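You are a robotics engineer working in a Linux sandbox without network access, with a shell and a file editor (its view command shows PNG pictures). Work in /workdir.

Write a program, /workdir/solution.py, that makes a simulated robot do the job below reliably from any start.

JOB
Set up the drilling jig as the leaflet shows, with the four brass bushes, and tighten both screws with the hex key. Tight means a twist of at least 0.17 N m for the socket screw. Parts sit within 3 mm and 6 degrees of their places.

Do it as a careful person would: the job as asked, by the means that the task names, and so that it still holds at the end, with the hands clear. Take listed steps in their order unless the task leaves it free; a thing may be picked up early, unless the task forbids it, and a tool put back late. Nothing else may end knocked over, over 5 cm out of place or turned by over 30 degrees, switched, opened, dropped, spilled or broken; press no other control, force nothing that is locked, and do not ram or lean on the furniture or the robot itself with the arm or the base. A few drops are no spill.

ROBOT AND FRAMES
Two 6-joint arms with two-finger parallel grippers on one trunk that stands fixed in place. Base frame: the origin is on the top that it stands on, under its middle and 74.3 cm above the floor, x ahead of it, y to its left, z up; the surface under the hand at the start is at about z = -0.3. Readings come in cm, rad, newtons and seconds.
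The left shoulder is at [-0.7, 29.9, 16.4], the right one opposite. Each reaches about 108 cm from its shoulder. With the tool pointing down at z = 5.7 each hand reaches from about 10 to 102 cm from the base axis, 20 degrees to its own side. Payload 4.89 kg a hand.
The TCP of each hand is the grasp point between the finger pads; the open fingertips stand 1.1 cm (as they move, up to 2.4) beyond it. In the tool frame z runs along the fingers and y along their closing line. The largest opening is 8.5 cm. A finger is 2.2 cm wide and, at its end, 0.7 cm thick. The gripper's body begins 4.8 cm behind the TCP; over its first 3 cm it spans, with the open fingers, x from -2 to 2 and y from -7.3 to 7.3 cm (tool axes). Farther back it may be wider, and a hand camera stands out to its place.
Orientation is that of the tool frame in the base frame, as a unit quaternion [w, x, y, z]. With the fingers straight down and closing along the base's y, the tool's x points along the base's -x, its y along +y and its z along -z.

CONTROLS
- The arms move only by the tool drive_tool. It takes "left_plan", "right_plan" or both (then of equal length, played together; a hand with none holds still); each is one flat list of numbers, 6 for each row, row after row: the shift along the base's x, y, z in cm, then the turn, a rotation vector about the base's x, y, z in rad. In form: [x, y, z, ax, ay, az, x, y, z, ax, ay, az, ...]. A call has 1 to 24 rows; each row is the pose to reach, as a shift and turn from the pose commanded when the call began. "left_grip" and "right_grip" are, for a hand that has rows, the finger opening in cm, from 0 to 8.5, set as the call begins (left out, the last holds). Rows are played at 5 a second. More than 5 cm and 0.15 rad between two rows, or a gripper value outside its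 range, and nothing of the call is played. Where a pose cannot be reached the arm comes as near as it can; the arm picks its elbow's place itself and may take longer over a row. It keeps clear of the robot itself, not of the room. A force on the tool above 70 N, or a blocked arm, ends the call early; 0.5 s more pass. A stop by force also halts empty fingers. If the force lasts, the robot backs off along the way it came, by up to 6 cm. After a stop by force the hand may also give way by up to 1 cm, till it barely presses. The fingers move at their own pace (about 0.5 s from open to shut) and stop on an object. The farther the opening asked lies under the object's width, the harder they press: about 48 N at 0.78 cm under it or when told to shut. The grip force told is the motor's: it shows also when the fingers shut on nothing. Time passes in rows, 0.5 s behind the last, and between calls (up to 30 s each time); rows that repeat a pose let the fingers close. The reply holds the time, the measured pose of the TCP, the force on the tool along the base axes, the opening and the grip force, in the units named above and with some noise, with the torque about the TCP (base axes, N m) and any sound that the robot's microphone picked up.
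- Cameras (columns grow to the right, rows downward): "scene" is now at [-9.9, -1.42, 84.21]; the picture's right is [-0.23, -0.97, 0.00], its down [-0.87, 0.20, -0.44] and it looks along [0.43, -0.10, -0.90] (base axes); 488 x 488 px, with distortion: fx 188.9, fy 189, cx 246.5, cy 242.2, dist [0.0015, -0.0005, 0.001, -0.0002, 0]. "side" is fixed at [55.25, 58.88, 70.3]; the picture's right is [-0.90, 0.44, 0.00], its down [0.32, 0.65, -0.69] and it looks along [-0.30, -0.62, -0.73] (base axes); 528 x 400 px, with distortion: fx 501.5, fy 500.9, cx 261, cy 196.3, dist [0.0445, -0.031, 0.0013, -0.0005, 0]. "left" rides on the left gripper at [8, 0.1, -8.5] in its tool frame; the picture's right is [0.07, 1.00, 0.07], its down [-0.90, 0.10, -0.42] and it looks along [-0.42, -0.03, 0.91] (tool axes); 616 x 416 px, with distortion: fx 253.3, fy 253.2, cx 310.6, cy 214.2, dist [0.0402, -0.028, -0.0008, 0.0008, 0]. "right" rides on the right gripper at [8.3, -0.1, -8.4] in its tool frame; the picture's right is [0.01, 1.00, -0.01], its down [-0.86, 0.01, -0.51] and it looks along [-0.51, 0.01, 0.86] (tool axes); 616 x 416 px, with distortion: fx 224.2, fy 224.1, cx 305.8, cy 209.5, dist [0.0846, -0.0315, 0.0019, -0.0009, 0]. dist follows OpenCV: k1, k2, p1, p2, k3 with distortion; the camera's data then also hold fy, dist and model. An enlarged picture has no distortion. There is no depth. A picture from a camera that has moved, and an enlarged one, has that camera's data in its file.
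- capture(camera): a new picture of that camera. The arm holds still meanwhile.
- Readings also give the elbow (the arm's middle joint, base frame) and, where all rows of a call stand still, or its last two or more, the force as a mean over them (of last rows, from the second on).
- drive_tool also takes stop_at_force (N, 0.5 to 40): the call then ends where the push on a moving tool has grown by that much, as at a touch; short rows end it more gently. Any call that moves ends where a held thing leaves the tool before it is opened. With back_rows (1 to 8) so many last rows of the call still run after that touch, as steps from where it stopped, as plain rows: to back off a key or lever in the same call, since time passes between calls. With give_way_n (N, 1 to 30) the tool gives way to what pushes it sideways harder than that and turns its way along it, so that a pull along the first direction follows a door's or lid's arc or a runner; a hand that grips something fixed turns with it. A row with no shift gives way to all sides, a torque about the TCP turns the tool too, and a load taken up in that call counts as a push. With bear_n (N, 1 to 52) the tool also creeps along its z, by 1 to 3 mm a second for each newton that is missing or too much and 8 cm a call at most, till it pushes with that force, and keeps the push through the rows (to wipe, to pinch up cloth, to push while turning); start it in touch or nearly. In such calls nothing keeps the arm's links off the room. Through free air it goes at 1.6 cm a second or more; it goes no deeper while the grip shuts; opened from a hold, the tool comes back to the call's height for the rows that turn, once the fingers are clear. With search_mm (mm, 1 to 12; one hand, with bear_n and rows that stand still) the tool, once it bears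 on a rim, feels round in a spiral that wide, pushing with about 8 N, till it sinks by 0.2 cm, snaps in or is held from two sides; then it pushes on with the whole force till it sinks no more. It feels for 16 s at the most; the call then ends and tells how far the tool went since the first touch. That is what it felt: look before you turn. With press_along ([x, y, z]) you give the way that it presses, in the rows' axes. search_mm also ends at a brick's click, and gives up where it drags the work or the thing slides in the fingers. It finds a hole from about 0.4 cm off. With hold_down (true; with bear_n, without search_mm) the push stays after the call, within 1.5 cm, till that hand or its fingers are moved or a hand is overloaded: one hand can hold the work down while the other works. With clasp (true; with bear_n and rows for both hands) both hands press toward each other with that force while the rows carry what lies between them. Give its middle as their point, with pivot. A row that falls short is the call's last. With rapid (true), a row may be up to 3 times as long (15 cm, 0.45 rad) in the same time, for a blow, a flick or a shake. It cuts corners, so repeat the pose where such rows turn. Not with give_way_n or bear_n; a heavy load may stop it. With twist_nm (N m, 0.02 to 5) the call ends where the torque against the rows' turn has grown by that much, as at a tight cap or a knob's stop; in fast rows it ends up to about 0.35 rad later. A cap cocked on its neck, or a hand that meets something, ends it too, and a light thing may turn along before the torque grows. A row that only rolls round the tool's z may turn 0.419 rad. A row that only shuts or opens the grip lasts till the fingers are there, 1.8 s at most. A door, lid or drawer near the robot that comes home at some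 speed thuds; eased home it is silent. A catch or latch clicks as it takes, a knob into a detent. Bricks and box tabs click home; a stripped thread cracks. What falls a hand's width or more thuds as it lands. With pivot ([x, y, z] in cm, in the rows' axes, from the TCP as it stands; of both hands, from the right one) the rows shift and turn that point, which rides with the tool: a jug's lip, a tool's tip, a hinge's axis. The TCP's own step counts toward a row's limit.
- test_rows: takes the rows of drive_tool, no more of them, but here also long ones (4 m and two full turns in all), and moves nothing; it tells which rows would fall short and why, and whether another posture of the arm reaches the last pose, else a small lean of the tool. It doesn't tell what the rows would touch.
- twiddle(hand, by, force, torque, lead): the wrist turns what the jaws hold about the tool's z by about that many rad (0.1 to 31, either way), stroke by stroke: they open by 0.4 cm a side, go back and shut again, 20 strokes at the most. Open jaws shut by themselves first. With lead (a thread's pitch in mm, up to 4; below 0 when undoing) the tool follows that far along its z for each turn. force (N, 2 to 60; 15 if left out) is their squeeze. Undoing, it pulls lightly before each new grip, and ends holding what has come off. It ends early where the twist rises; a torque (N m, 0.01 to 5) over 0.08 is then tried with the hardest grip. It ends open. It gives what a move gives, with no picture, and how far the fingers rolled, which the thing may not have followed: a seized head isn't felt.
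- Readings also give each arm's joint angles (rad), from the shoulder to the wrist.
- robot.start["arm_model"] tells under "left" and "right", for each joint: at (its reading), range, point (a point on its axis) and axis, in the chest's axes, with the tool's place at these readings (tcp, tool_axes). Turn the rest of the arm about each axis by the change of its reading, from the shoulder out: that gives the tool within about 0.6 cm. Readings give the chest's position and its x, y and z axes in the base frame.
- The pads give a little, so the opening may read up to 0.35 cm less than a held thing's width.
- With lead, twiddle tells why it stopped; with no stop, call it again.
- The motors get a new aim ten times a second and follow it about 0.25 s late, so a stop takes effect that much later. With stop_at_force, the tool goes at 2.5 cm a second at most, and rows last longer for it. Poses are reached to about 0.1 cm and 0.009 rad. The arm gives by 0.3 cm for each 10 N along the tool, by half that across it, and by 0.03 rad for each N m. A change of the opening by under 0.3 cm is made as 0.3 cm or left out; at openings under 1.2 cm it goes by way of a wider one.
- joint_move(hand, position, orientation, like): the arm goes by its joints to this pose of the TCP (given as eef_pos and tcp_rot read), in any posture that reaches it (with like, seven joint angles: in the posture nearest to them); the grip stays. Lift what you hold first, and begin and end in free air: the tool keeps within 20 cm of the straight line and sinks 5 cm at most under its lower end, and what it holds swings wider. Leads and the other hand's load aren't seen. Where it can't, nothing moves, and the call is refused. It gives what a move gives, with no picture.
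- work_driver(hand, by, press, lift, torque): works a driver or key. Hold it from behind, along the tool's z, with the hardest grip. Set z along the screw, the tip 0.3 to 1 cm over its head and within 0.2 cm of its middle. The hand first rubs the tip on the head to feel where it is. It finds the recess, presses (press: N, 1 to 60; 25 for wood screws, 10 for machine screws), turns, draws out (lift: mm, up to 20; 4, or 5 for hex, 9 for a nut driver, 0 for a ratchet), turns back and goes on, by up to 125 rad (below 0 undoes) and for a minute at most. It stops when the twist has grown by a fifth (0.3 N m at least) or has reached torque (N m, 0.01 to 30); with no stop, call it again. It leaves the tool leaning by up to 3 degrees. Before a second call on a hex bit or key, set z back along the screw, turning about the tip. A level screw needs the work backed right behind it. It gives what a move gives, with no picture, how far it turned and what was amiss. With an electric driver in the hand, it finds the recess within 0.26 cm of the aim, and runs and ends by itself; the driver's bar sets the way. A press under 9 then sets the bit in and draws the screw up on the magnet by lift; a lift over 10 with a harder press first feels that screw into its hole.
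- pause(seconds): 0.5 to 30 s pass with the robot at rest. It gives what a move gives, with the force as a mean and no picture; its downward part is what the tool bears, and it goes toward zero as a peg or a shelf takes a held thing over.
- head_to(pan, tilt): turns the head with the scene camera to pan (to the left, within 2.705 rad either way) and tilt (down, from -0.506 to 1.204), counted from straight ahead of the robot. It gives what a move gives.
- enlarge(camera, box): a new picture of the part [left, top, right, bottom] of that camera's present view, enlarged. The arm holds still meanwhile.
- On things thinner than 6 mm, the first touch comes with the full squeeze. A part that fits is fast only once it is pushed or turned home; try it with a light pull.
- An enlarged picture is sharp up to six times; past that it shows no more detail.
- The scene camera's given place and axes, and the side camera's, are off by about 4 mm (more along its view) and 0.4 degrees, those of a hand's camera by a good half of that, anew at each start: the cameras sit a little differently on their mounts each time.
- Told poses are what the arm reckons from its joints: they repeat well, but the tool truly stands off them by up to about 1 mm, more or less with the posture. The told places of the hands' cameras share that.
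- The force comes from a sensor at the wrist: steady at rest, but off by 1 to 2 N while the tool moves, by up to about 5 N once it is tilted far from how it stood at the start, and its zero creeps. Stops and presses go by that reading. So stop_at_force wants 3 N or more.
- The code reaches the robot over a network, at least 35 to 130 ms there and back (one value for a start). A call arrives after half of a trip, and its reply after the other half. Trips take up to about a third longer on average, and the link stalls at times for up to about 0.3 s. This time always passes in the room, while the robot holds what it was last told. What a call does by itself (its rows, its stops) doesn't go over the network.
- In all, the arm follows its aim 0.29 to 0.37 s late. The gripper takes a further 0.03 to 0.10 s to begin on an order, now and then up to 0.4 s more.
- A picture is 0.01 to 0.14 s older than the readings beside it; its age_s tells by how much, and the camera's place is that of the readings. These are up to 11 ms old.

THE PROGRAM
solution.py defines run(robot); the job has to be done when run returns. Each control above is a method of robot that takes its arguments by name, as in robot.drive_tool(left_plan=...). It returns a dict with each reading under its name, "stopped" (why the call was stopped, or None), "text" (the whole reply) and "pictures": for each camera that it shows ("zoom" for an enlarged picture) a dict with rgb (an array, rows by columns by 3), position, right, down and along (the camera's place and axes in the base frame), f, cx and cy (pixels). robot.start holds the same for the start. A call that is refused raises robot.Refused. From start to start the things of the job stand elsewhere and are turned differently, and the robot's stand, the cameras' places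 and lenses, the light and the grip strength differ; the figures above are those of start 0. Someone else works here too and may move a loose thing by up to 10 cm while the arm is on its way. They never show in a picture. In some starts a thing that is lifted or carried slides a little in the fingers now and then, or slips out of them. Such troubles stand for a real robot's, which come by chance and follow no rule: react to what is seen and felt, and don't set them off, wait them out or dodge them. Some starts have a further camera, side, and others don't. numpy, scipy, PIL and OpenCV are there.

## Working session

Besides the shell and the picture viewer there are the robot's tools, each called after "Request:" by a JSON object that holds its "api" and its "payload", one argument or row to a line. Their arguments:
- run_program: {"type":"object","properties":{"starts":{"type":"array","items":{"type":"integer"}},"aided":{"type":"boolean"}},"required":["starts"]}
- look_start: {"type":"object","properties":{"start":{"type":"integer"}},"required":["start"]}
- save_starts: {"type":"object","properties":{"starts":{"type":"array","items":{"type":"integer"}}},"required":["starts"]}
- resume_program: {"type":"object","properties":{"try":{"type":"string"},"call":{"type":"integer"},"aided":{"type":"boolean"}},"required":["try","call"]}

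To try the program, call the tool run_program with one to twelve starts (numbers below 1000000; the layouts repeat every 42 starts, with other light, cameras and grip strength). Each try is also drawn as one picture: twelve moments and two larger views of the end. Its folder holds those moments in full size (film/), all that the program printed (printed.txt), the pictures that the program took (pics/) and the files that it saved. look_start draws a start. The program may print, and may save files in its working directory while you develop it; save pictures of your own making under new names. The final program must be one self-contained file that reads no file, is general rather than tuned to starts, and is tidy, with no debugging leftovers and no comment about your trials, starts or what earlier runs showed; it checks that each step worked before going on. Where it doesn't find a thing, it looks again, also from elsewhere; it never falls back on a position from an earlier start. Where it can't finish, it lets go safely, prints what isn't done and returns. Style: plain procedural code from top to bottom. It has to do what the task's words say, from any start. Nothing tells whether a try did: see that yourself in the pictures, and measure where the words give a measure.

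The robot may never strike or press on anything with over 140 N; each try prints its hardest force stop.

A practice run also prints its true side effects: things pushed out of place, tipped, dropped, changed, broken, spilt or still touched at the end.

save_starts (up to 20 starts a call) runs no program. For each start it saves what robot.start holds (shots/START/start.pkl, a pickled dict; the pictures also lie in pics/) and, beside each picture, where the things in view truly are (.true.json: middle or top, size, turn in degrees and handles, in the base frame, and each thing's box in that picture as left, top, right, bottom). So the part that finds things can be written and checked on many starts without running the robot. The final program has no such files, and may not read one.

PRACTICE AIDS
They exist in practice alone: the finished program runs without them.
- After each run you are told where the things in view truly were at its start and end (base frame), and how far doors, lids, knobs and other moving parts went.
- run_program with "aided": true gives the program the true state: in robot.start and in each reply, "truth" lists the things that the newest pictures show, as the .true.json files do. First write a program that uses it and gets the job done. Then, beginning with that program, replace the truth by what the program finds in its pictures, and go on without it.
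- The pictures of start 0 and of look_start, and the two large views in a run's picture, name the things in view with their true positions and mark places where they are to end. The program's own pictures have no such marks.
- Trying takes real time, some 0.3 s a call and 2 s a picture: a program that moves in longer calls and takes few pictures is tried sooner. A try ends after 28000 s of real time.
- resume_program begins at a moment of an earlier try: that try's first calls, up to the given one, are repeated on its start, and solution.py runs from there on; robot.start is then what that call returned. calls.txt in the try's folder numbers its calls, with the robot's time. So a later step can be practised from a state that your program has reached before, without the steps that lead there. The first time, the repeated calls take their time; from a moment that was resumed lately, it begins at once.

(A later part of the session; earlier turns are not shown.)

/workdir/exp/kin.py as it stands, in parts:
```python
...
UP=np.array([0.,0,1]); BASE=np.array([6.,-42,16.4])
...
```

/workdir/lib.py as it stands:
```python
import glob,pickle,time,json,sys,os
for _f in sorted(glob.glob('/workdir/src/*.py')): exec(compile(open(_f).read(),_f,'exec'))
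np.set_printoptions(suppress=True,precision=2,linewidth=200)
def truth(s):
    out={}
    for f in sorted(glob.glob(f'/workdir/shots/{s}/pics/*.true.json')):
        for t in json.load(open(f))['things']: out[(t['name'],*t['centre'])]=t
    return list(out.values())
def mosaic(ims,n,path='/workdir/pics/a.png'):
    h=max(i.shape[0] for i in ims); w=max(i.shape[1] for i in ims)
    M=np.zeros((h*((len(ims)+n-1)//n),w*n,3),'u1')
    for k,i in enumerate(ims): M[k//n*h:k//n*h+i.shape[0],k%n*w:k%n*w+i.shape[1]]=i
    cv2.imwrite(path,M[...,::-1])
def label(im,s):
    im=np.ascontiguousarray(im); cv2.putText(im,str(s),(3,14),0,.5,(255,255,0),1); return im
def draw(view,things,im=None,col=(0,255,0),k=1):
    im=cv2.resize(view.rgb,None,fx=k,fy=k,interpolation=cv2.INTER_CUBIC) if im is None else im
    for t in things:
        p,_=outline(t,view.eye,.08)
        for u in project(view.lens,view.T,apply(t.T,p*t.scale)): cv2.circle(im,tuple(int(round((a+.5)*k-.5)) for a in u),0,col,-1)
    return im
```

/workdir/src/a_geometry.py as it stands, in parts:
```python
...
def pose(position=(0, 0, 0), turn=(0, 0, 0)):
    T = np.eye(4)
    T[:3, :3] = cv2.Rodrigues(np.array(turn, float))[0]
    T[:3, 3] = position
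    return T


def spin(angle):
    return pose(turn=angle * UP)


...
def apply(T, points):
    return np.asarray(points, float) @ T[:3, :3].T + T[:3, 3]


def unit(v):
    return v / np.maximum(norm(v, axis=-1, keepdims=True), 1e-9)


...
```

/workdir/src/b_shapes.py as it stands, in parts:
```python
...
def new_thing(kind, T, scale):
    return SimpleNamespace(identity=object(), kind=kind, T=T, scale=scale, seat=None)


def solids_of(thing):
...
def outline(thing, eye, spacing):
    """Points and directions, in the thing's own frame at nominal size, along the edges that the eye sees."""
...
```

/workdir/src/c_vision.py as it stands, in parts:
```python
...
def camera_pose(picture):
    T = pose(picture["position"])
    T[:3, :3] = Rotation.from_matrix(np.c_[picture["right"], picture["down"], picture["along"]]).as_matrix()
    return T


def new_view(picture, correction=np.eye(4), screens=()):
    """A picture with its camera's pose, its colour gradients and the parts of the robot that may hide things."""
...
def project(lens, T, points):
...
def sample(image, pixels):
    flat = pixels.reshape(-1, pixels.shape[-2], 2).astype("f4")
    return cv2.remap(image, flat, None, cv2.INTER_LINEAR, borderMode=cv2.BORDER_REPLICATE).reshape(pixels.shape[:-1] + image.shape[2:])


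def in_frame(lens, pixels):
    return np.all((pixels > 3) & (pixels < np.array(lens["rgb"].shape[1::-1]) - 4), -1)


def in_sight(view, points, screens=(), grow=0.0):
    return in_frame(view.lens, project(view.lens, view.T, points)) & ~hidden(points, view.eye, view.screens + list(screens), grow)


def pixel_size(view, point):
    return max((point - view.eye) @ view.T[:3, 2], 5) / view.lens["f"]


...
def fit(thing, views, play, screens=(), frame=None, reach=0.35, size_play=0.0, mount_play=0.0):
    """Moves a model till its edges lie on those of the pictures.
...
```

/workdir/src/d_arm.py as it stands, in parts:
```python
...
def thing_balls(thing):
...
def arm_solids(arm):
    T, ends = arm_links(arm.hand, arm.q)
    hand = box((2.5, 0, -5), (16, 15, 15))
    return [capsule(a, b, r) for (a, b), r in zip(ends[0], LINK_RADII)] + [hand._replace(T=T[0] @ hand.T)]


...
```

View /workdir/pics/a.png

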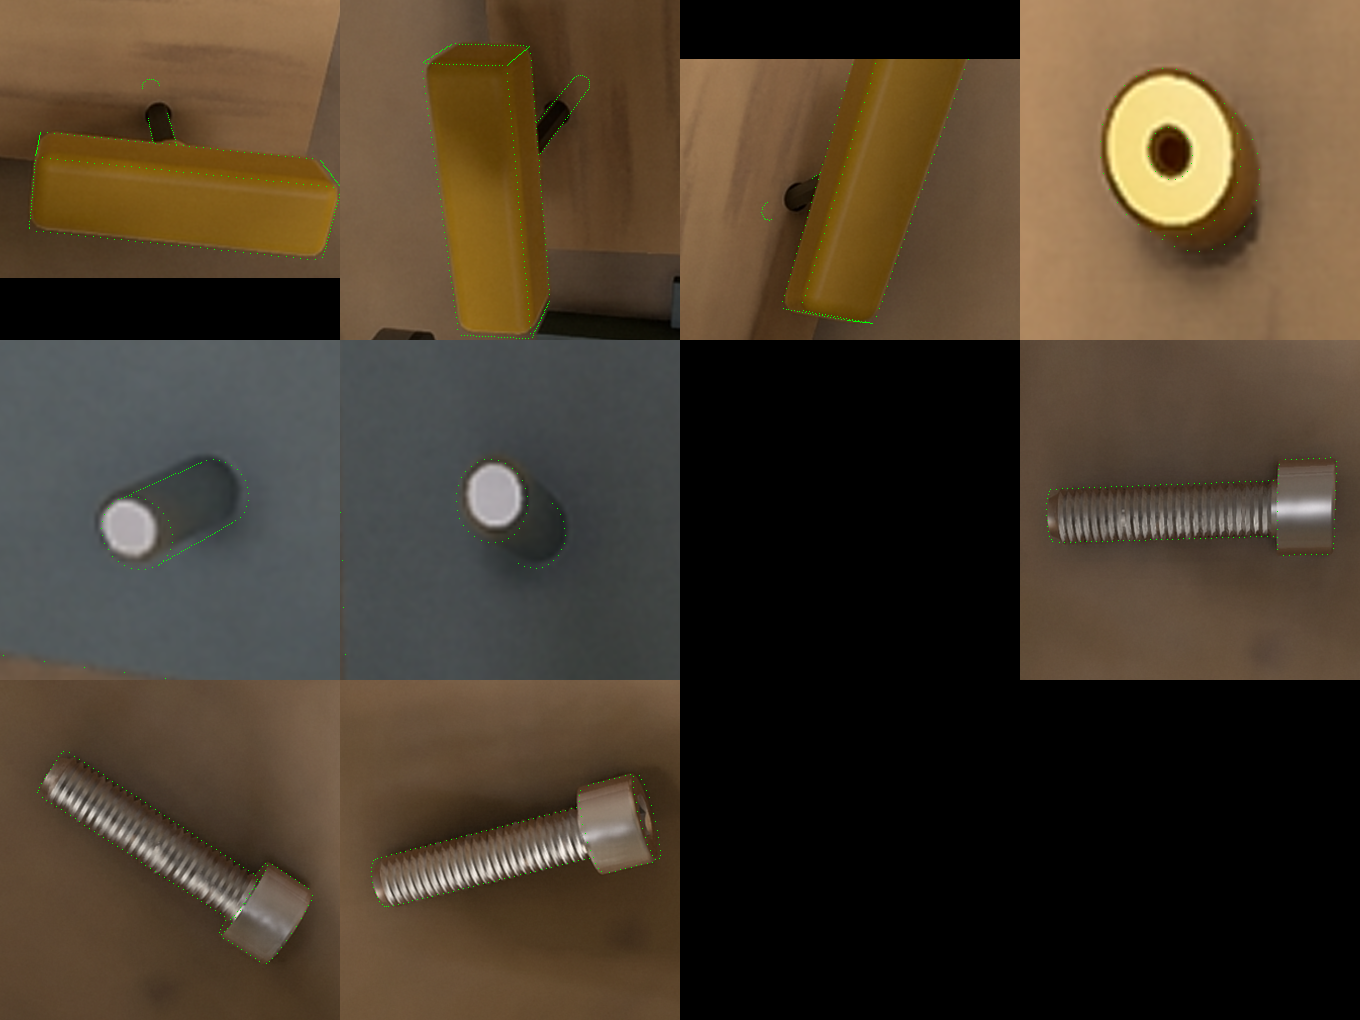

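```bash
cd /workdir && cat >> src/c_vision.py <<'E'
def grid_over(centre, half, step):
    xs, ys = (np.arange(c - h, c + h, step) for c, h in zip(centre, half))
    return np.stack(np.meshgrid(xs, ys, 0.0, indexing="ij"), -1)[:, :, 0]


def likely_places(model, view, centre, half, screens, count, yaws):
    """Slides and turns a model that rests at the origin over part of the table; gives the poses that fit best."""
    step = SHAPES[model.kind].step
    points, directions = outline(model, 500 * UP, 2.5 * step)
    points, directions = apply(model.T, points * model.scale), directions @ model.T[:3, :3].T
    border = int(norm(points[:, :2], axis=1).max() / step) + 2
    grid = grid_over(centre, np.add(half, border * step), step)
    blur = max(0.4 * step / pixel_size(view, centre), 0.3)
    gx, gy = (cv2.GaussianBlur(slope, (0, 0), blur) * np.hypot(1, blur) for slope in view.slopes)
    field = np.dstack([(gy * gy - gx * gx).sum(2), -2 * (gx * gy).sum(2)])

    @functools.cache
    def level(height):
        coarse = grid[2::5, 2::5] + height * UP
        visible = in_sight(view, coarse.reshape(-1, 3), screens, 0.3).reshape(coarse.shape[:2])
        pixels = project(view.lens, view.T, grid + height * UP)
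        rays = ((pixels - [view.lens["cx"], view.lens["cy"]]) @ [1, 1j] / view.lens["f"]).astype("c8")
        edges = sample(field, pixels).view("c8")[..., 0] + 1e-9
        size = np.sqrt(np.abs(edges))
        return rays, edges / size ** 2, size / (size + 2 * view.faint), cv2.resize(visible.astype("u1"), grid.shape[1::-1]) > 0

    @functools.cache
    def agreement(height, direction):
        rays, edges, strength, visible = level(height)
        dx, dy, dz = (np.array(direction) @ view.T[:3, :3]).tolist()
        expected = (complex(dx, dy) - dz * rays) ** 2 + 1e-9
        cosine = np.maximum((edges * expected.conj()).real / np.abs(expected), 0)
        found = strength * cosine ** 2
        return np.where(visible, 0.3 * found + 0.7 * cv2.dilate(found, None), 0.15)

    places = []
    rows, columns = np.array(grid.shape[:2]) - 2 * border
    heights = np.round(points[:, 2] / (2 * step)) * 2 * step
    for yaw in yaws:
        score = np.zeros((rows, columns), "f4")
        cells = np.round(apply(spin(yaw), points) / step).astype(int) + border
        for (i, j, _), height, direction in zip(cells, heights, np.round(apply(spin(yaw), directions) * 3.4)):
            score += agreement(height, max(tuple(direction), tuple(-direction)))[i:i + rows, j:j + columns]
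        for _ in range(count // 2):
            _, best, _, (j, i) = cv2.minMaxLoc(score)
            places.append((best, yaw, grid[i + border, j + border]))
            cv2.circle(score, (j, i), 8, 0, -1)
    chosen = []
    for _, yaw, place in sorted(places, key=lambda p: -p[0]):
        if all(norm(place - p) > 8 * step or np.cos(yaw - a) < 0.8 for a, p in chosen) and len(chosen) < count:
            chosen.append((yaw, place))
    return [pose(place, yaw * UP) @ model.T for yaw, place in chosen]


E
cat >> lib.py <<'E'
def stitched(d,f=1000):
    p=d['wide'][0]; T=camera_pose(p); yc=(p['position']-p['along']*p['position'][2]/p['along'][2])[1]
    L=dict(position=p['position'],right=p['right'],down=p['down'],along=p['along'],f=f,cx=0,cy=0)
    uv=project(L,T,[[x,yc+y,0] for x in (-6,60) for y in (-62,62)]); lo,hi=np.maximum(uv.min(0),-1100),np.minimum(uv.max(0),1100); L['cx'],L['cy']=-lo; W,H=(hi-lo).astype(int)
    u,v=np.meshgrid(np.arange(W),np.arange(H)); P=apply(T,np.dstack([(u-L['cx'])/f,(v-L['cy'])/f,1+0*u]))
    im=sample(p['rgb'],project(p,T,P))
    for t in d['tiles']:
        px=project(t,camera_pose(t),P); m=in_frame(t,px); im[m]=sample(t['rgb'],px)[m]
    L['rgb']=im; return L,np.array([28,yc,0])
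NAMES={'jig fence':'fence','side stop':'stop','bush plate':'plate','socket screw':'screw','bush holder':'holder','leaflet':'leaflet','hex key':'key','brass bush':'bush'}
E
cat > t.py <<'E'
from lib import *
scr=MAST+FEET+[s for h in HANDS for s in arm_solids(SimpleNamespace(hand=h,q=PARKED))]
for s in (0,1,2,3,4,5,22,27,28,33,35,37):
    d=pickle.load(open(f'runs/009_start{s}/survey.pkl','rb')); L,c=stitched(d); v=new_view(L,screens=scr); TR=truth(s)
    pickle.dump((L,c),open(f'runs/009_start{s}/st.pkl','wb'))
    S=[t for t in TR if t['name']=='jig fence'][0]['size'][0]/20; screens=[]; line=f'{s} {v.faint:.3f} '
    for kind,z,n,yaws in (('jig',.75,4,np.arange(0,6.28,.07)),('leaflet',0,6,np.arange(-2.1,-1,.05)),('holder',2,8,np.arange(0,6.28,.07)),('fence',.7,4,np.arange(0,3.14,.05)),('plate',.6,4,np.arange(0,6.28,.07)),('stop',.8,4,np.arange(0,3.14,.15)),('screw',.51,8,np.arange(0,6.28,.15))):
        t0=time.time(); sc=1.04 if kind=='leaflet' else S
        m=new_thing(kind,pose((0,0,-.4+z*sc),(0,1.466*(kind=='screw'),0)),sc)
        P=likely_places(m,v,c+[20*(kind=='leaflet'),0,0],(34,68),screens,n,yaws)
        F=[fit(new_thing(kind,T,sc),[v],[.5,.5,.1,0,0,.05],screens,reach=2*SHAPES[kind].step,size_play=.05*(kind=='leaflet')) for T in P]
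        G=np.array([t['centre'][:2] for t in TR if NAMES.get(t['name'])==kind]).reshape(-1,2)
        ok=lambda f:'*' if len(G) and norm(G-f.T[:2,3],axis=1).min()<2 else ''
        if kind!='screw': F.sort(key=lambda f:-f.match)
        line+=f'|{kind[:3]} '+' '.join(f'{f.match*100:.0f}{ok(f)}' for f in F[:8 if kind=='screw' else 3])+(f' {time.time()-t0:.0f}s' if s==0 else '')
        screens+=solids_of(F[0])
    print(line)
E
python3 t.py
```

```text
0 0.015 |jig 21 16 12 1s|lea 17 17 12 0s|hol 20 18 14 1s|fen 6 4 2 0s|pla 5 4 3 1s|sto 3 2 2 0s|scr 2 19 6 2 5 8 2 0 2s
1 0.011 |jig 17 15 13|lea 0 0 0|hol 25 24 21|fen 21 10 9|pla 18 18 13|sto 18 0 0|scr 0 0 0 0 0 0 0 19
2 0.017 |jig 20 17 13|lea 10 10 9|hol 25 16 16|fen 12 7 6|pla 8 7 7|sto 19 11 9|scr 13 13 8 15 7 8 3 0
3 0.012 |jig 13 4 3|lea 25 24 18|hol 26 22 15|fen 11 6 3|pla 5 4 4|sto 7 2 1|scr 0 0 9 0 0 2 19 6
4 0.019 |jig 25 24 16|lea 16 12 11|hol 18 16 12|fen 8 6 6|pla 9 7 7|sto 20 13 7|scr 2 8 0 4 0 4 5 5
5 0.015 |jig 14 13 11|lea 60 56 4|hol 12 12 11|fen 14 11 6|pla 18 15 5|sto 31 20 6|scr 14 19 9 27 27 9 48 45
22 0.012 |jig 20 18 15|lea 9 8 7|hol 34 23 17|fen 13 11 10|pla 16 9 9|sto 12 6 1|scr 2 16 3 0 12 9 9 0
27 0.011 |jig 11 11 10|lea 27 21 20|hol 26 24 21|fen 8 7 7|pla 6 6 5|sto 18 12 6|scr 4 4 24 6 7 0 3 0
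28 0.018 |jig 26 19 17|lea 0 0 0|hol 22 14 14|fen 9 8 4|pla 20 14 4|sto 5 4 0|scr 0 0 6 4 2 8 4 4
33 0.013 |jig 13 11 6|lea 74 24 14|hol 16 14 13|fen 33 30 9|pla 26 22 19|sto 23 21 20|scr 30 11 32 39 16 5 39 18
35 0.011 |jig 14 9 4|lea 12 9|hol 18 13 12|fen 17 5 5|pla 8 5 5|sto 16 15 11|scr 12 0 12 20 8 12 6 0
37 0.018 |jig 30 21 21|lea 18 13 12|hol 37 28 25|fen 9 9 8|pla 35 13 12|sto 20 17 11|scr 4 15 6 11 9 8 17 2/workdir/src/c_vision.py:140: RuntimeWarning: invalid value encountered in add
  edges = sample(field, pixels).view("c8")[..., 0] + 1e-9
/workdir/src/c_vision.py:142: RuntimeWarning: invalid value encountered in divide
  return rays, edges / size ** 2, size / (size + 2 * view.faint), cv2.resize(visible.astype("u1"), grid.shape[1::-1]) > 0
```

```bash
cd /workdir && sed -i 's/-2 \* (gx \* gy).sum(2)\])$/-2 * (gx * gy).sum(2)]).astype("f4")/' src/c_vision.py && python3 t.py
```

```text
0 0.015 |jig 41 31 27 1s|lea 34 25 24 0s|hol 75* 33 32 1s|fen 80* 62 41 0s|pla 83* 60* 45 1s|sto 55 49 40 0s|scr 83* 44 50 56 47 54 46 53 1s
1 0.011 |jig 91 40 37|lea 34 34 27|hol 64 49 42|fen 99* 65 47|pla 92* 35 32|sto 39 38 35|scr 47 46 57 46 49 48 51 40
2 0.017 |jig 76 50 31|lea 91 51 34|hol 84* 76* 73*|fen 99* 68 64|pla 91* 59* 41|sto 98* 54 33|scr 55* 76 59 51 41 51 62* 57
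3 0.012 |jig 88 33 32|lea 38 35 27|hol 79* 70* 50|fen 96* 62 62|pla 95* 55* 21|sto 100* 42 32|scr 88* 36 52 57 41 38 46 47
4 0.019 |jig 79 27 24|lea 63 56* 53|hol 72* 64* 63*|fen 50 39 34|pla 96* 23 22|sto 50 42 38|scr 69 84* 40 42 38 41 47 60
5 0.015 |jig 68 34 33|lea 65* 39 37|hol 63* 53* 52*|fen 88* 87* 64|pla 99* 59* 48|sto 46* 36 24|scr 52 48 55 53 54 49 61 50
22 0.012 |jig 94 33 29|lea 49 32 25|hol 67* 41 40|fen 99* 68 66|pla 99* 45* 38|sto 50* 37 35|scr 57 69 57 38 51 45 48 41
27 0.011 |jig 64 43 39|lea 94* 32 31|hol 78* 71* 70*|fen 83* 63 54|pla 87* 54* 45|sto 88* 41 40|scr 45 46 57* 54 49 49 52 37
28 0.018 |jig 88 32 29|lea 31 29 28|hol 78* 64* 55*|fen 94* 88 65|pla 99* 51* 46|sto 95* 47 41|scr 45 60 55 46 54 35 43 39
33 0.013 |jig 75 42 37|lea 90* 35 23|hol 61* 58* 56*|fen 97* 64 62|pla 100* 53* 51|sto 97* 52* 43|scr 82 74* 57 47 53 77 61 49
35 0.011 |jig 93 49 40|lea 35 32 31|hol 63* 49 47|fen 93* 61 61|pla 98* 55* 48|sto 96* 53 49|scr 40 41 44 53 57 48 41 42
37 0.018 |jig 90 42 26|lea 73 54 39|hol 39 39 38|fen 95* 62 40|pla 98* 50* 49|sto 99* 51 36|scr 70* 48 52 56 39 40 34 47
```

```bash
cd /workdir && cat > t2.py <<'E'
from lib import *
scr=MAST+FEET+[s for h in HANDS for s in arm_solids(SimpleNamespace(hand=h,q=PARKED))]
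L,c=pickle.load(open(f'runs/009_start0/st.pkl','rb')); v=new_view(L,screens=scr); im=v.rgb.copy(); print(im.shape)
for kind,z,n,yaws,col in (('jig',.75,2,np.arange(0,6.28,.07),(0,255,0)),('leaflet',0,2,np.arange(-2.1,-1,.05),(255,0,255)),('stop',.8,4,np.arange(0,3.14,.15),(0,255,255))):
    m=new_thing(kind,pose((0,0,-.4+z)),1)
    P=likely_places(m,v,c+[20*(kind=='leaflet'),0,0],(34,68),[],n,yaws); draw(v,[new_thing(kind,T,1) for T in P],im,col)
draw(v,[new_thing('leaflet',pose((54.2,-19,-.3),(0,0,np.radians(-81))),1)],im,(255,0,0))
g=np.hypot(norm(v.slopes[0],axis=2),norm(v.slopes[1],axis=2)); g=(255*g/(g+2*v.faint)).astype('u1')
mosaic([im[:,:1400],cv2.resize(np.dstack([g]*3)[:,:1400],None,fx=.6,fy=.6,interpolation=cv2.INTER_AREA)][:1],1)
E
python3 t2.py
```

```text
(958, 1537, 3)
```

View /workdir/pics/a.png

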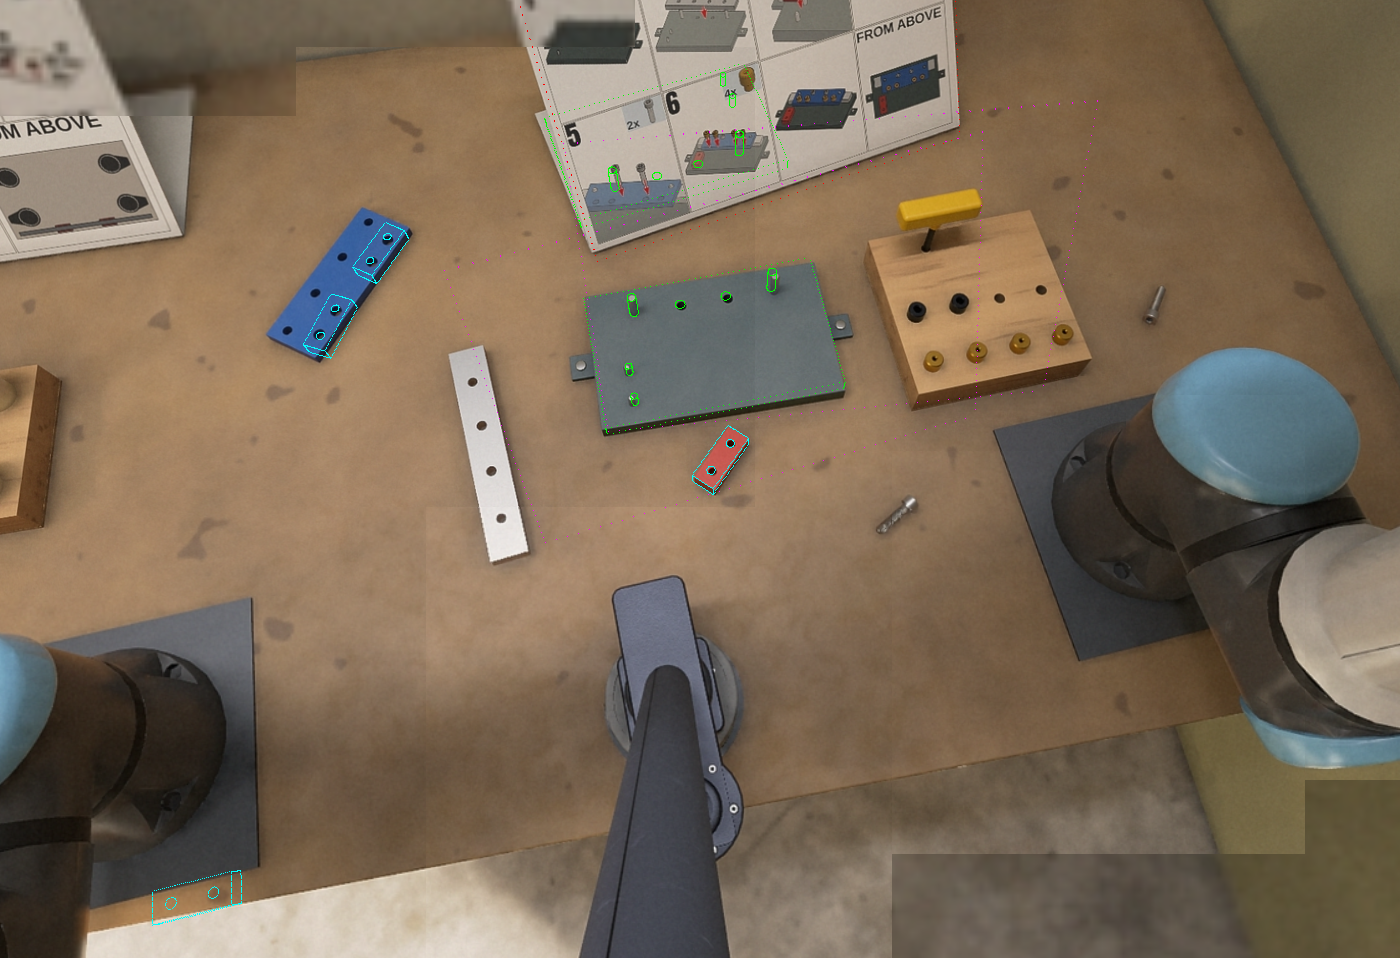

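```bash
cd /workdir && cat > src/e_finding.py <<'E'
# ---------------------------------------------------------------- finding things

# How a thing can lie on a flat top: the height of its middle and its turn.
RESTS = {"jig": [(0.75, (0, 0, 0))], "holder": [(2.0, (0, 0, 0))], "leaflet": [(0.0, (0, 0, 0))], "plate": [(0.6, (0, 0, 0))],
         "fence": [(0.7, (0, 0, 0)), (1.6, (np.pi / 2, 0, 0))], "stop": [(0.8, (0, 0, 0)), (1.1, (0, np.pi / 2, 0))],
         "screw": [(0.51, (0, 1.47, 0))], "key": [(0.65, (1.5, 0, 0))],
         "bush": [(0.8, (0, np.pi / 2, 0)), (1.15, (0, 0, 0)), (1.15, (np.pi, 0, 0))]}


def screens_for(world, *spare):
    return [solid for thing in world.things if thing not in spare for solid in solids_of(thing)]


def tint(view, points):
    """How much redder and bluer than green the picture is at these points, and how bright."""
    red, green, blue = np.median(sample(view.tone, project(view.lens, view.T, points)), 0)
    return np.array([red - green, blue - green, green])


def looks(thing, view):
    inside = thing_balls(thing)[:, :3]
    own = tint(view, np.vstack([inside + 0.25 * side for side in (X, -X, Y, -Y)]))
    around = tint(view, thing.T[:3, 3] + 2.8 * np.array([apply(spin(a), X) for a in range(20)]))
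    return own, own - around


def candidates(world, kind, scale, view, centre, half, screens, count=4, size_play=0.0, yaws=None, rests=None, floor=None):
    shape = SHAPES[kind]
    if yaws is None:
        yaws = np.arange(0, 2 * np.pi / shape.turns, min(2 * shape.step / max(s.half.max() for s in shape.solids), 0.2))
    found = []
    for height, turn in RESTS[kind][:rests]:
        model = new_thing(kind, pose(((world.floor if floor is None else floor) + height * scale) * UP, turn), scale)
        for T in likely_places(model, view, centre, half, screens, count, yaws):
            found.append(fit(new_thing(kind, T, scale), [view], [0.5, 0.5, 0.05, 0, 0, 0.08], screens, reach=1.5 * shape.step, size_play=size_play))
    return sorted(found, key=merit, reverse=True)


def merit(thing):
    return thing.match * min(thing.seen + 0.4, 1)


E
cat > t.py <<'E'
from lib import *
scr=MAST+FEET+[s for h in HANDS for s in arm_solids(SimpleNamespace(hand=h,q=PARKED))]
ims=[]
for s in (0,1,2,3,4,5,22,27,28,33,35,37):
    d=pickle.load(open(f'runs/009_start{s}/survey.pkl','rb')); L,c=pickle.load(open(f'runs/009_start{s}/st.pkl','rb')); v=new_view(L,screens=scr); TR=truth(s); wide=new_view(d['wide'][0],screens=scr)
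    w=SimpleNamespace(floor=-.4,things=[])
    S0=[t for t in TR if t['name']=='jig fence'][0]['size'][0]/20; line=f'{s} '
    def show(kind,F,n=3,col=False):
        global line
        G=np.array([t['centre'][:2] for t in TR if NAMES.get(t['name'])==kind]).reshape(-1,2)
        ok=lambda f:'*' if len(G) and norm(G-f.T[:2,3],axis=1).min()<2.5 else ''
        line+=f'|{kind[:3]} '+' '.join(f'{merit(f)*100:.0f}{ok(f)}'+(f'({100*looks(f,v)[1]@[-1,1,0]:.0f})' if col else '') for f in F[:n])
    F=sorted([f for sc in (.96,1.02,1.08,1.14) for f in candidates(w,'leaflet',sc,wide,c+[28,25,0],(25,85),[],4,.03,np.arange(-2.1,-1,.06))],key=merit,reverse=True)
    K=[]
    for f in F:
        if all(norm(f.T[:3,3]-k.T[:3,3])>30 for k in K): K.append(f)
    show('leaflet',K); line+=str([round(float(k.scale),2) for k in K[:2]]); w.things+=[k for k in K if merit(k)>.5]
    ims.append(draw(wide,K[:2])[60:330])
    F=sorted([f for sc in (.945,1,1.055) for f in candidates(w,'jig',sc,v,c,(24,48),screens_for(w),2,.03)],key=merit,reverse=True); show('jig',F,1); S=F[0].scale; line+=f' {S/S0:.3f}'; w.things.append(F[0])
    for kind in ('holder','plate','fence','stop','screw'):
        F=candidates(w,kind,S,v,c,(32,64),screens_for(w),8 if kind in('holder','screw') else 4,rests=1); show(kind,F,5 if kind=='screw' else 2,kind=='screw')
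        if merit(F[0])>.55: w.things.append(F[0])
    print(line)
mosaic(ims,3)
E
python3 t.py
```

```text
0 |lea 98* 93[1.04, 1.04]|jig 75 1.017|hol 77* 71*|pla 97* 68*|fen 79* 78*|sto 94* 23|scr 75*(17) 61*(15) 60*(15) 55(26) 52(20)
1 |lea 93 83* 30[1.04, 1.02]|jig 91 0.994|hol 69 62|pla 99* 51|fen 98* 69|sto 100* 36*|scr 74(26) 67*(13) 54*(17) 44*(15) 42(7)
2 |lea 97 88 52[1.07, 1.07]|jig 93 1.012|hol 80* 70*|pla 90* 46*|fen 98* 44|sto 98* 51|scr 66*(7) 62*(44) 54*(31) 47(0) 47*(15)
3 |lea 99* 96[1.03, 1.04]|jig 92 1.004|hol 82* 73*|pla 98* 44|fen 96* 63|sto 100* 46|scr 85*(22) 73*(24) 49*(22) 49(20) 48*(27)
4 |lea 90* 90[1.01, 1.02]|jig 82 1.001|hol 73* 64*|pla 96* 46|fen 93* 61|sto 99* 56|scr 89*(30) 59*(22) 52(21) 51(31) 50*(20)
5 |lea 95* 90[1.1, 1.12]|jig 69 1.000|hol 62* 52*|pla 98* 48*|fen 87* 87*|sto 52 47*|scr 67*(35) 55(26) 50*(37) 50(26) 44(2)
22 |lea 94* 92 49[1.09, 1.08]|jig 93 1.002|hol 68* 37|pla 99* 44|fen 99* 68|sto 45* 43|scr 59(16) 54(35) 50(-22) 48(-9) 40(0)
27 |lea 96 85* 28[1.07, 1.05]|jig 92 1.010|hol 77* 71*|pla 96* 54*|fen 95* 65|sto 92* 49|scr 57*(21) 55*(26) 50(35) 41(36) 36(36)
28 |lea 98 90* 58[1.03, 1.02]|jig 88 1.000|hol 79* 54*|pla 52 49|fen 91* 63|sto 96* 46|scr 80*(41) 63(41) 62*(41) 55*(39) 52*(26)
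33 |lea 90 86*[1.07, 1.1]|jig 89 1.008|hol 81* 72*|pla 100* 34|fen 92* 62|sto 99* 56*|scr 83(21) 75*(19) 52(19) 49(36) 45*(24)
35 |lea 90 85*[1.07, 1.04]|jig 91 0.996|hol 80* 74*|pla 96* 54*|fen 92* 62|sto 97* 38|scr 61*(13) 60*(3) 51(11) 51(11) 50(24)
37 |lea 96 93[1.07, 1.06]|jig 91 1.001|hol 50 42|pla 98* 67*|fen 95* 61|sto 99* 46|scr 61(26) 57*(29) 57(16) 52(-8) 51*(18)
```

View /workdir/pics/a.png

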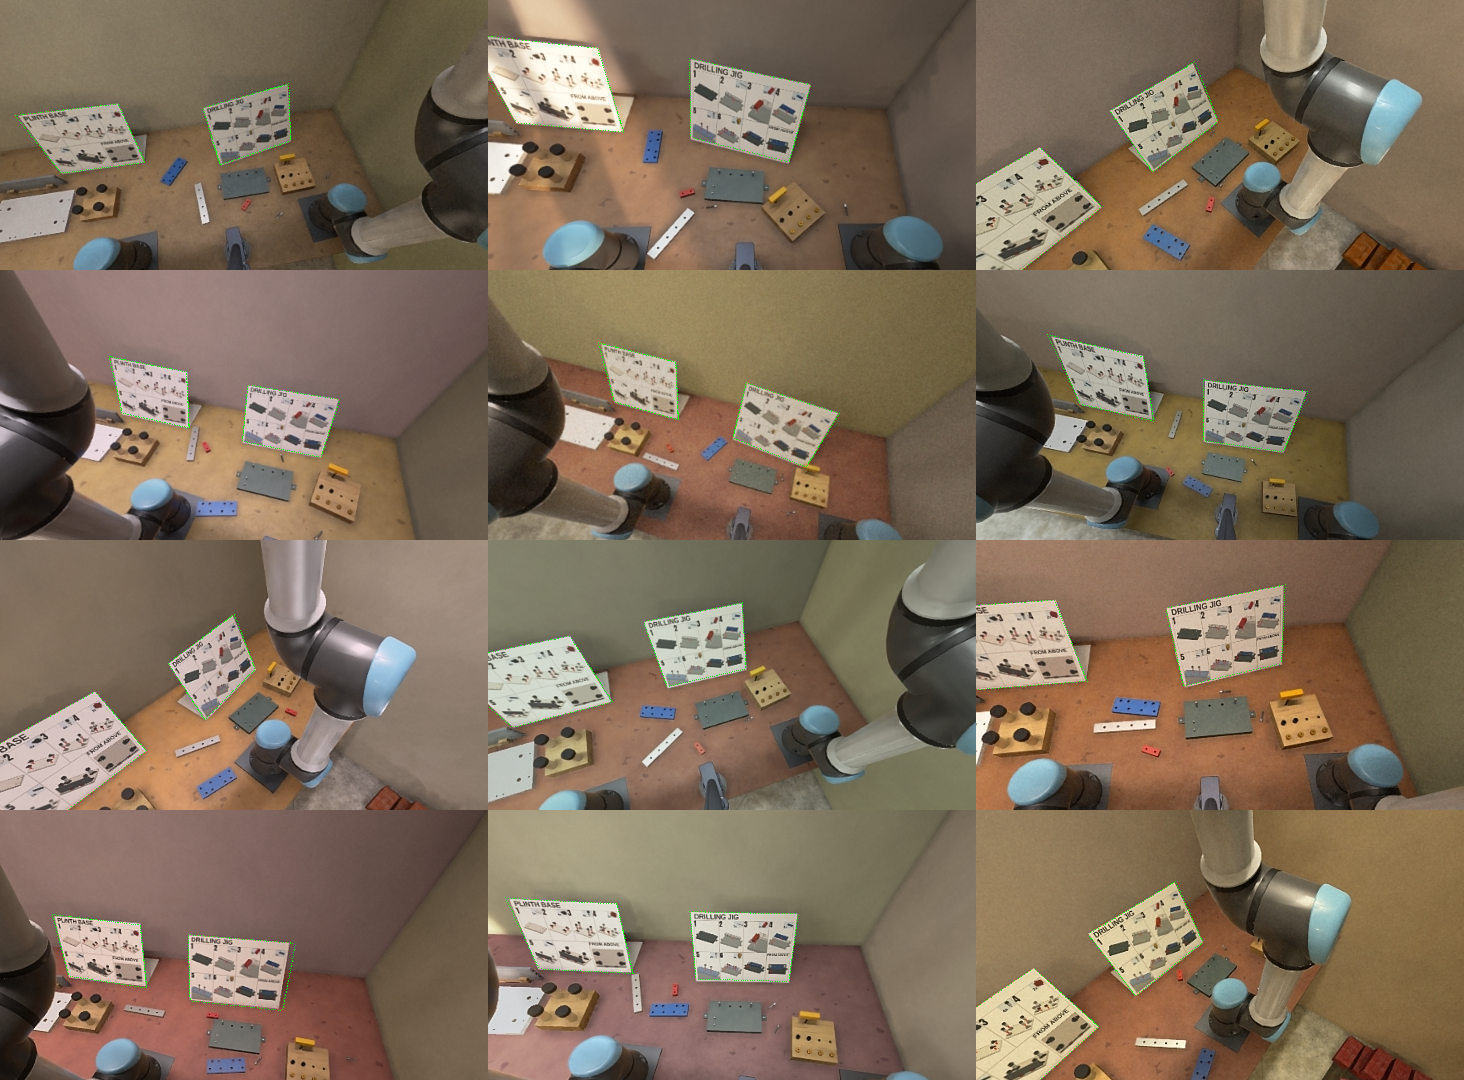

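```bash
cd /workdir && cat > t.py <<'E'
from lib import *
scr=MAST+FEET+[s for h in HANDS for s in arm_solids(SimpleNamespace(hand=h,q=PARKED))]
scr=[s._replace(half=s.half-s.pad*.4*UP) for s in scr]
ims=[]
def ridge(f,v):
    ax=f.T[:3,2]; side=unit(np.cross(ax,f.T[:3,3]-v.eye)); 
    P=f.T[:3,3]+np.linspace(-1.8,1.8,12)[:,None,None]*ax*f.scale+np.linspace(-1.2,1.2,25)[:,None]*side
    t=sample(v.tone,project(v.lens,v.T,P)); g=t[...,2]-t[...,0]
    return np.percentile(g[:,10:15].mean(1)-np.maximum(g[:,:4].mean(1),g[:,-4:].mean(1)),25)
for s in (0,1,2,3,4,5,22,27,28,33,35,37):
    d=pickle.load(open(f'runs/009_start{s}/survey.pkl','rb')); L,c=pickle.load(open(f'runs/009_start{s}/st.pkl','rb')); v=new_view(L,screens=scr); TR=truth(s); wide=new_view(d['wide'][0],screens=scr)
    w=SimpleNamespace(floor=-.4,things=[])
    F=sorted([f for sc in (.98,1.04,1.1) for f in candidates(w,'leaflet',sc,wide,c+[28,25,0],(25,85),[],4,.03,np.arange(-2.1,-1,.06))],key=merit,reverse=True)
    for f in F:
        if all(norm(f.T[:3,3]-k.T[:3,3])>30 for k in w.things) and merit(f)>.7: w.things.append(f)
    F=sorted([f for sc in (.945,1,1.055) for f in candidates(w,'jig',sc,v,c,(24,48),screens_for(w),2,.03)],key=merit,reverse=True); S=F[0].scale; w.things.append(F[0])
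    for kind in ('holder','plate','fence','stop','screw'):
        F=candidates(w,kind,S,v,c,(32,64),screens_for(w),14 if kind=='screw' else 4,rests=1)
        if merit(F[0])>.55 and kind!='screw': w.things.append(F[0])
    pickle.dump(w,open(f'runs/009_start{s}/w.pkl','wb'))
    for f in sorted(F,key=lambda f:-ridge(f,v)):
        g=apply(pose(f.T[:3,3],UP*np.arctan2(f.T[1,2],f.T[0,2])),grid_over((0,0),(3,3),.06))
        ims.append(label(sample(v.rgb,project(v.lens,v.T,g)),f'{merit(f)*100:.0f} {ridge(f,v)*100:.0f}'))
mosaic(ims,14)
E
python3 t.py
```

```text
(no output)
```

View /workdir/pics/a.png

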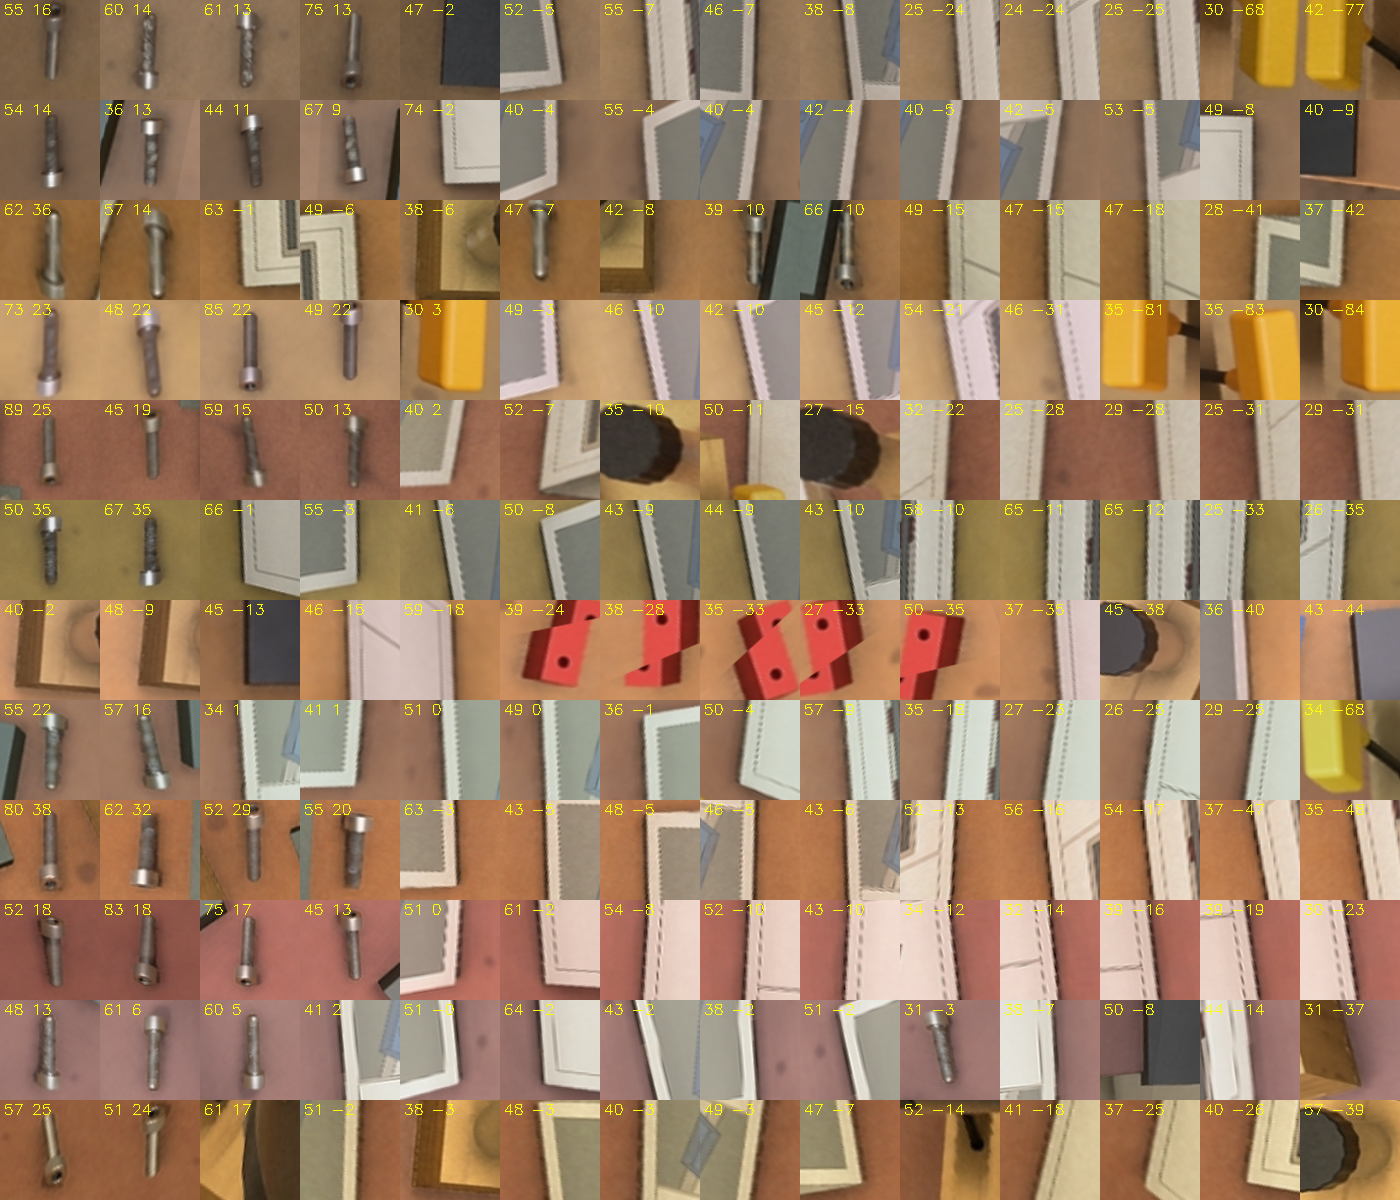

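```bash
cd /workdir && cat > t2.py <<'E'
from lib import *
d=pickle.load(open(f'runs/009_start22/survey.pkl','rb'))
c=[t for t in truth(22) if t['name']=='side stop'][0]['centre']; print(c,[v['centre'] for k,v in d['truth'].items() if k[0]=='side stop'])
ims=[]
for t in d['tiles']+d['wide']:
    T=camera_pose(t)
    if in_frame(t,project(t,T,c)): print(t['f'],t['cx'],t['cy'],project(t,T,c)); ims.append(sample(t['rgb'],project(t,T,grid_over(c[:2],(10,10),.08)+UP)))
mosaic(ims,5)
E
python3 t2.py
```

```text
[12.2, -69.8, -0.2] [[12.2, -69.8, -0.2]]
1039.5 -171.1 443.8 [ 58.89 381.53]
902.6 34.3 234.5 [234.   180.43]
219.1 242.3 245.7 [290.86 232.57]
219.1 242.3 245.7 [287.51 191.15]
```

View /workdir/pics/a.png

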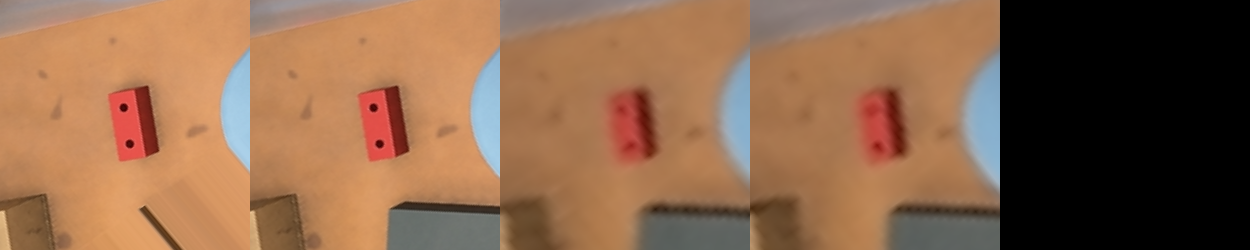

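```bash
cd /workdir && cat > t2.py <<'E'
from lib import *
for s in (22,0,37):
  d=pickle.load(open(f'runs/009_start{s}/survey.pkl','rb')); p=d['wide'][0]
  for t in d['tiles']:
    T=camera_pose(t); u,v=np.meshgrid(np.arange(488),np.arange(488)); P=apply(T,np.dstack([(u-t['cx'])/t['f'],(v-t['cy'])/t['f'],1+0*u]))
    a=sample(p['rgb'],project(p,camera_pose(p),P)).mean(2); print(s,np.round(cv2.phaseCorrelate(cv2.GaussianBlur(a,(0,0),2),cv2.GaussianBlur(t['rgb'].mean(2),(0,0),3),cv2.createHanningWindow((488,488),6))[0],1),t['position']-p['position'],(t['along']-p['along'])*1000)
E
python3 t2.py
```

```text
22 [0.4 0.9] [0. 0. 0.] [0. 0. 0.]
22 [0.7 0.7] [0. 0. 0.] [0. 0. 0.]
22 [0.6 0.7] [0. 0. 0.] [0. 0. 0.]
22 [-1.4 -0.6] [ 0.   -0.01  0.  ] [0. 0. 0.]
22 [0.5 0.5] [0. 0. 0.] [0. 0. 0.]
22 [-1.4  0.6] [ 0.   -0.01  0.  ] [0. 0. 0.]
22 [0.1 0.4] [ 0.   -0.01  0.  ] [0. 0. 0.]
22 [ -2.2 -10.8] [ 0.   -0.01  0.  ] [0. 0. 0.]
0 [0.9 0.6] [0. 0. 0.] [0. 0. 0.]
0 [0.6 0.6] [0. 0. 0.] [0. 0. 0.]
0 [0.8 0.7] [0. 0. 0.] [0. 0. 0.]
0 [0.9 0.6] [0. 0. 0.] [0. 0. 0.]
0 [-0. -0.] [0. 0. 0.] [0. 0. 0.]
0 [0.8 0.8] [0. 0. 0.] [0. 0. 0.]
0 [0.5 0.6] [0. 0. 0.] [0. 0. 0.]
0 [0.5 0.7] [0. 0. 0.] [0. 0. 0.]
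37 [0.6 0.1] [ 0.   -0.01  0.  ] [0. 0. 0.]
37 [ 0.2 -0.6] [ 0.   -0.01  0.  ] [0. 0. 0.]
37 [ 0.7 -0.8] [ 0.   -0.01  0.  ] [0. 0. 0.]
37 [-0.9 -0.8] [ 0.   -0.01  0.  ] [0. 0. 0.]
37 [2.1 3.7] [ 0.   -0.01  0.  ] [0. 0. 0.]
37 [-0.7 -0.8] [ 0.   -0.01  0.  ] [0. 0. 0.]
37 [14.   5.6] [ 0.   -0.01  0.  ] [0. 0. 0.]
37 [ 4.4 -3.3] [ 0.   -0.01  0.  ] [0. 0. 0.]
```

```bash
cd /workdir && cat > t2.py <<'E'
from lib import *
ims=[]
for s,k in ((22,7),(37,6),(37,7)):
    d=pickle.load(open(f'runs/009_start{s}/survey.pkl','rb')); p=d['wide'][0]; t=d['tiles'][k]
    print({a:b for a,b in t.items() if a in ('f','fy','cx','cy')},t['rgb'].shape,p['dist'],p.get('model'))
    T=camera_pose(t); u,v=np.meshgrid(np.arange(488),np.arange(488)); P=apply(T,np.dstack([(u-t['cx'])/t['f'],(v-t['cy'])/t['f'],1+0*u]))
    a=sample(p['rgb'],project(p,camera_pose(p),P)); ims.append(a//2+t['rgb']//2)
L,c=pickle.load(open(f'runs/009_start22/st.pkl','rb')); ims[2]=cv2.resize(L['rgb'],None,fx=.33,fy=.33,interpolation=cv2.INTER_AREA)
mosaic(ims,3)
E
python3 t2.py; grep -n enlarge runs/009_start22/calls.txt | tail -2
```

```text
{'f': 717.3, 'cx': 659.5, 'cy': -1.1} (488, 488, 3) [ 0.01  0.01 -0.    0.    0.  ] radial
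{'f': 845.1, 'cx': 542.8, 'cy': 215.8} (488, 488, 3) [ 0.   -0.01 -0.   -0.    0.  ] radial
{'f': 678.5, 'cx': 685.2, 'cy': -10.1} (488, 488, 3) [ 0.   -0.01 -0.   -0.    0.  ] radial
12:12 21.8 s enlarge
13:13 21.9 s enlarge
```

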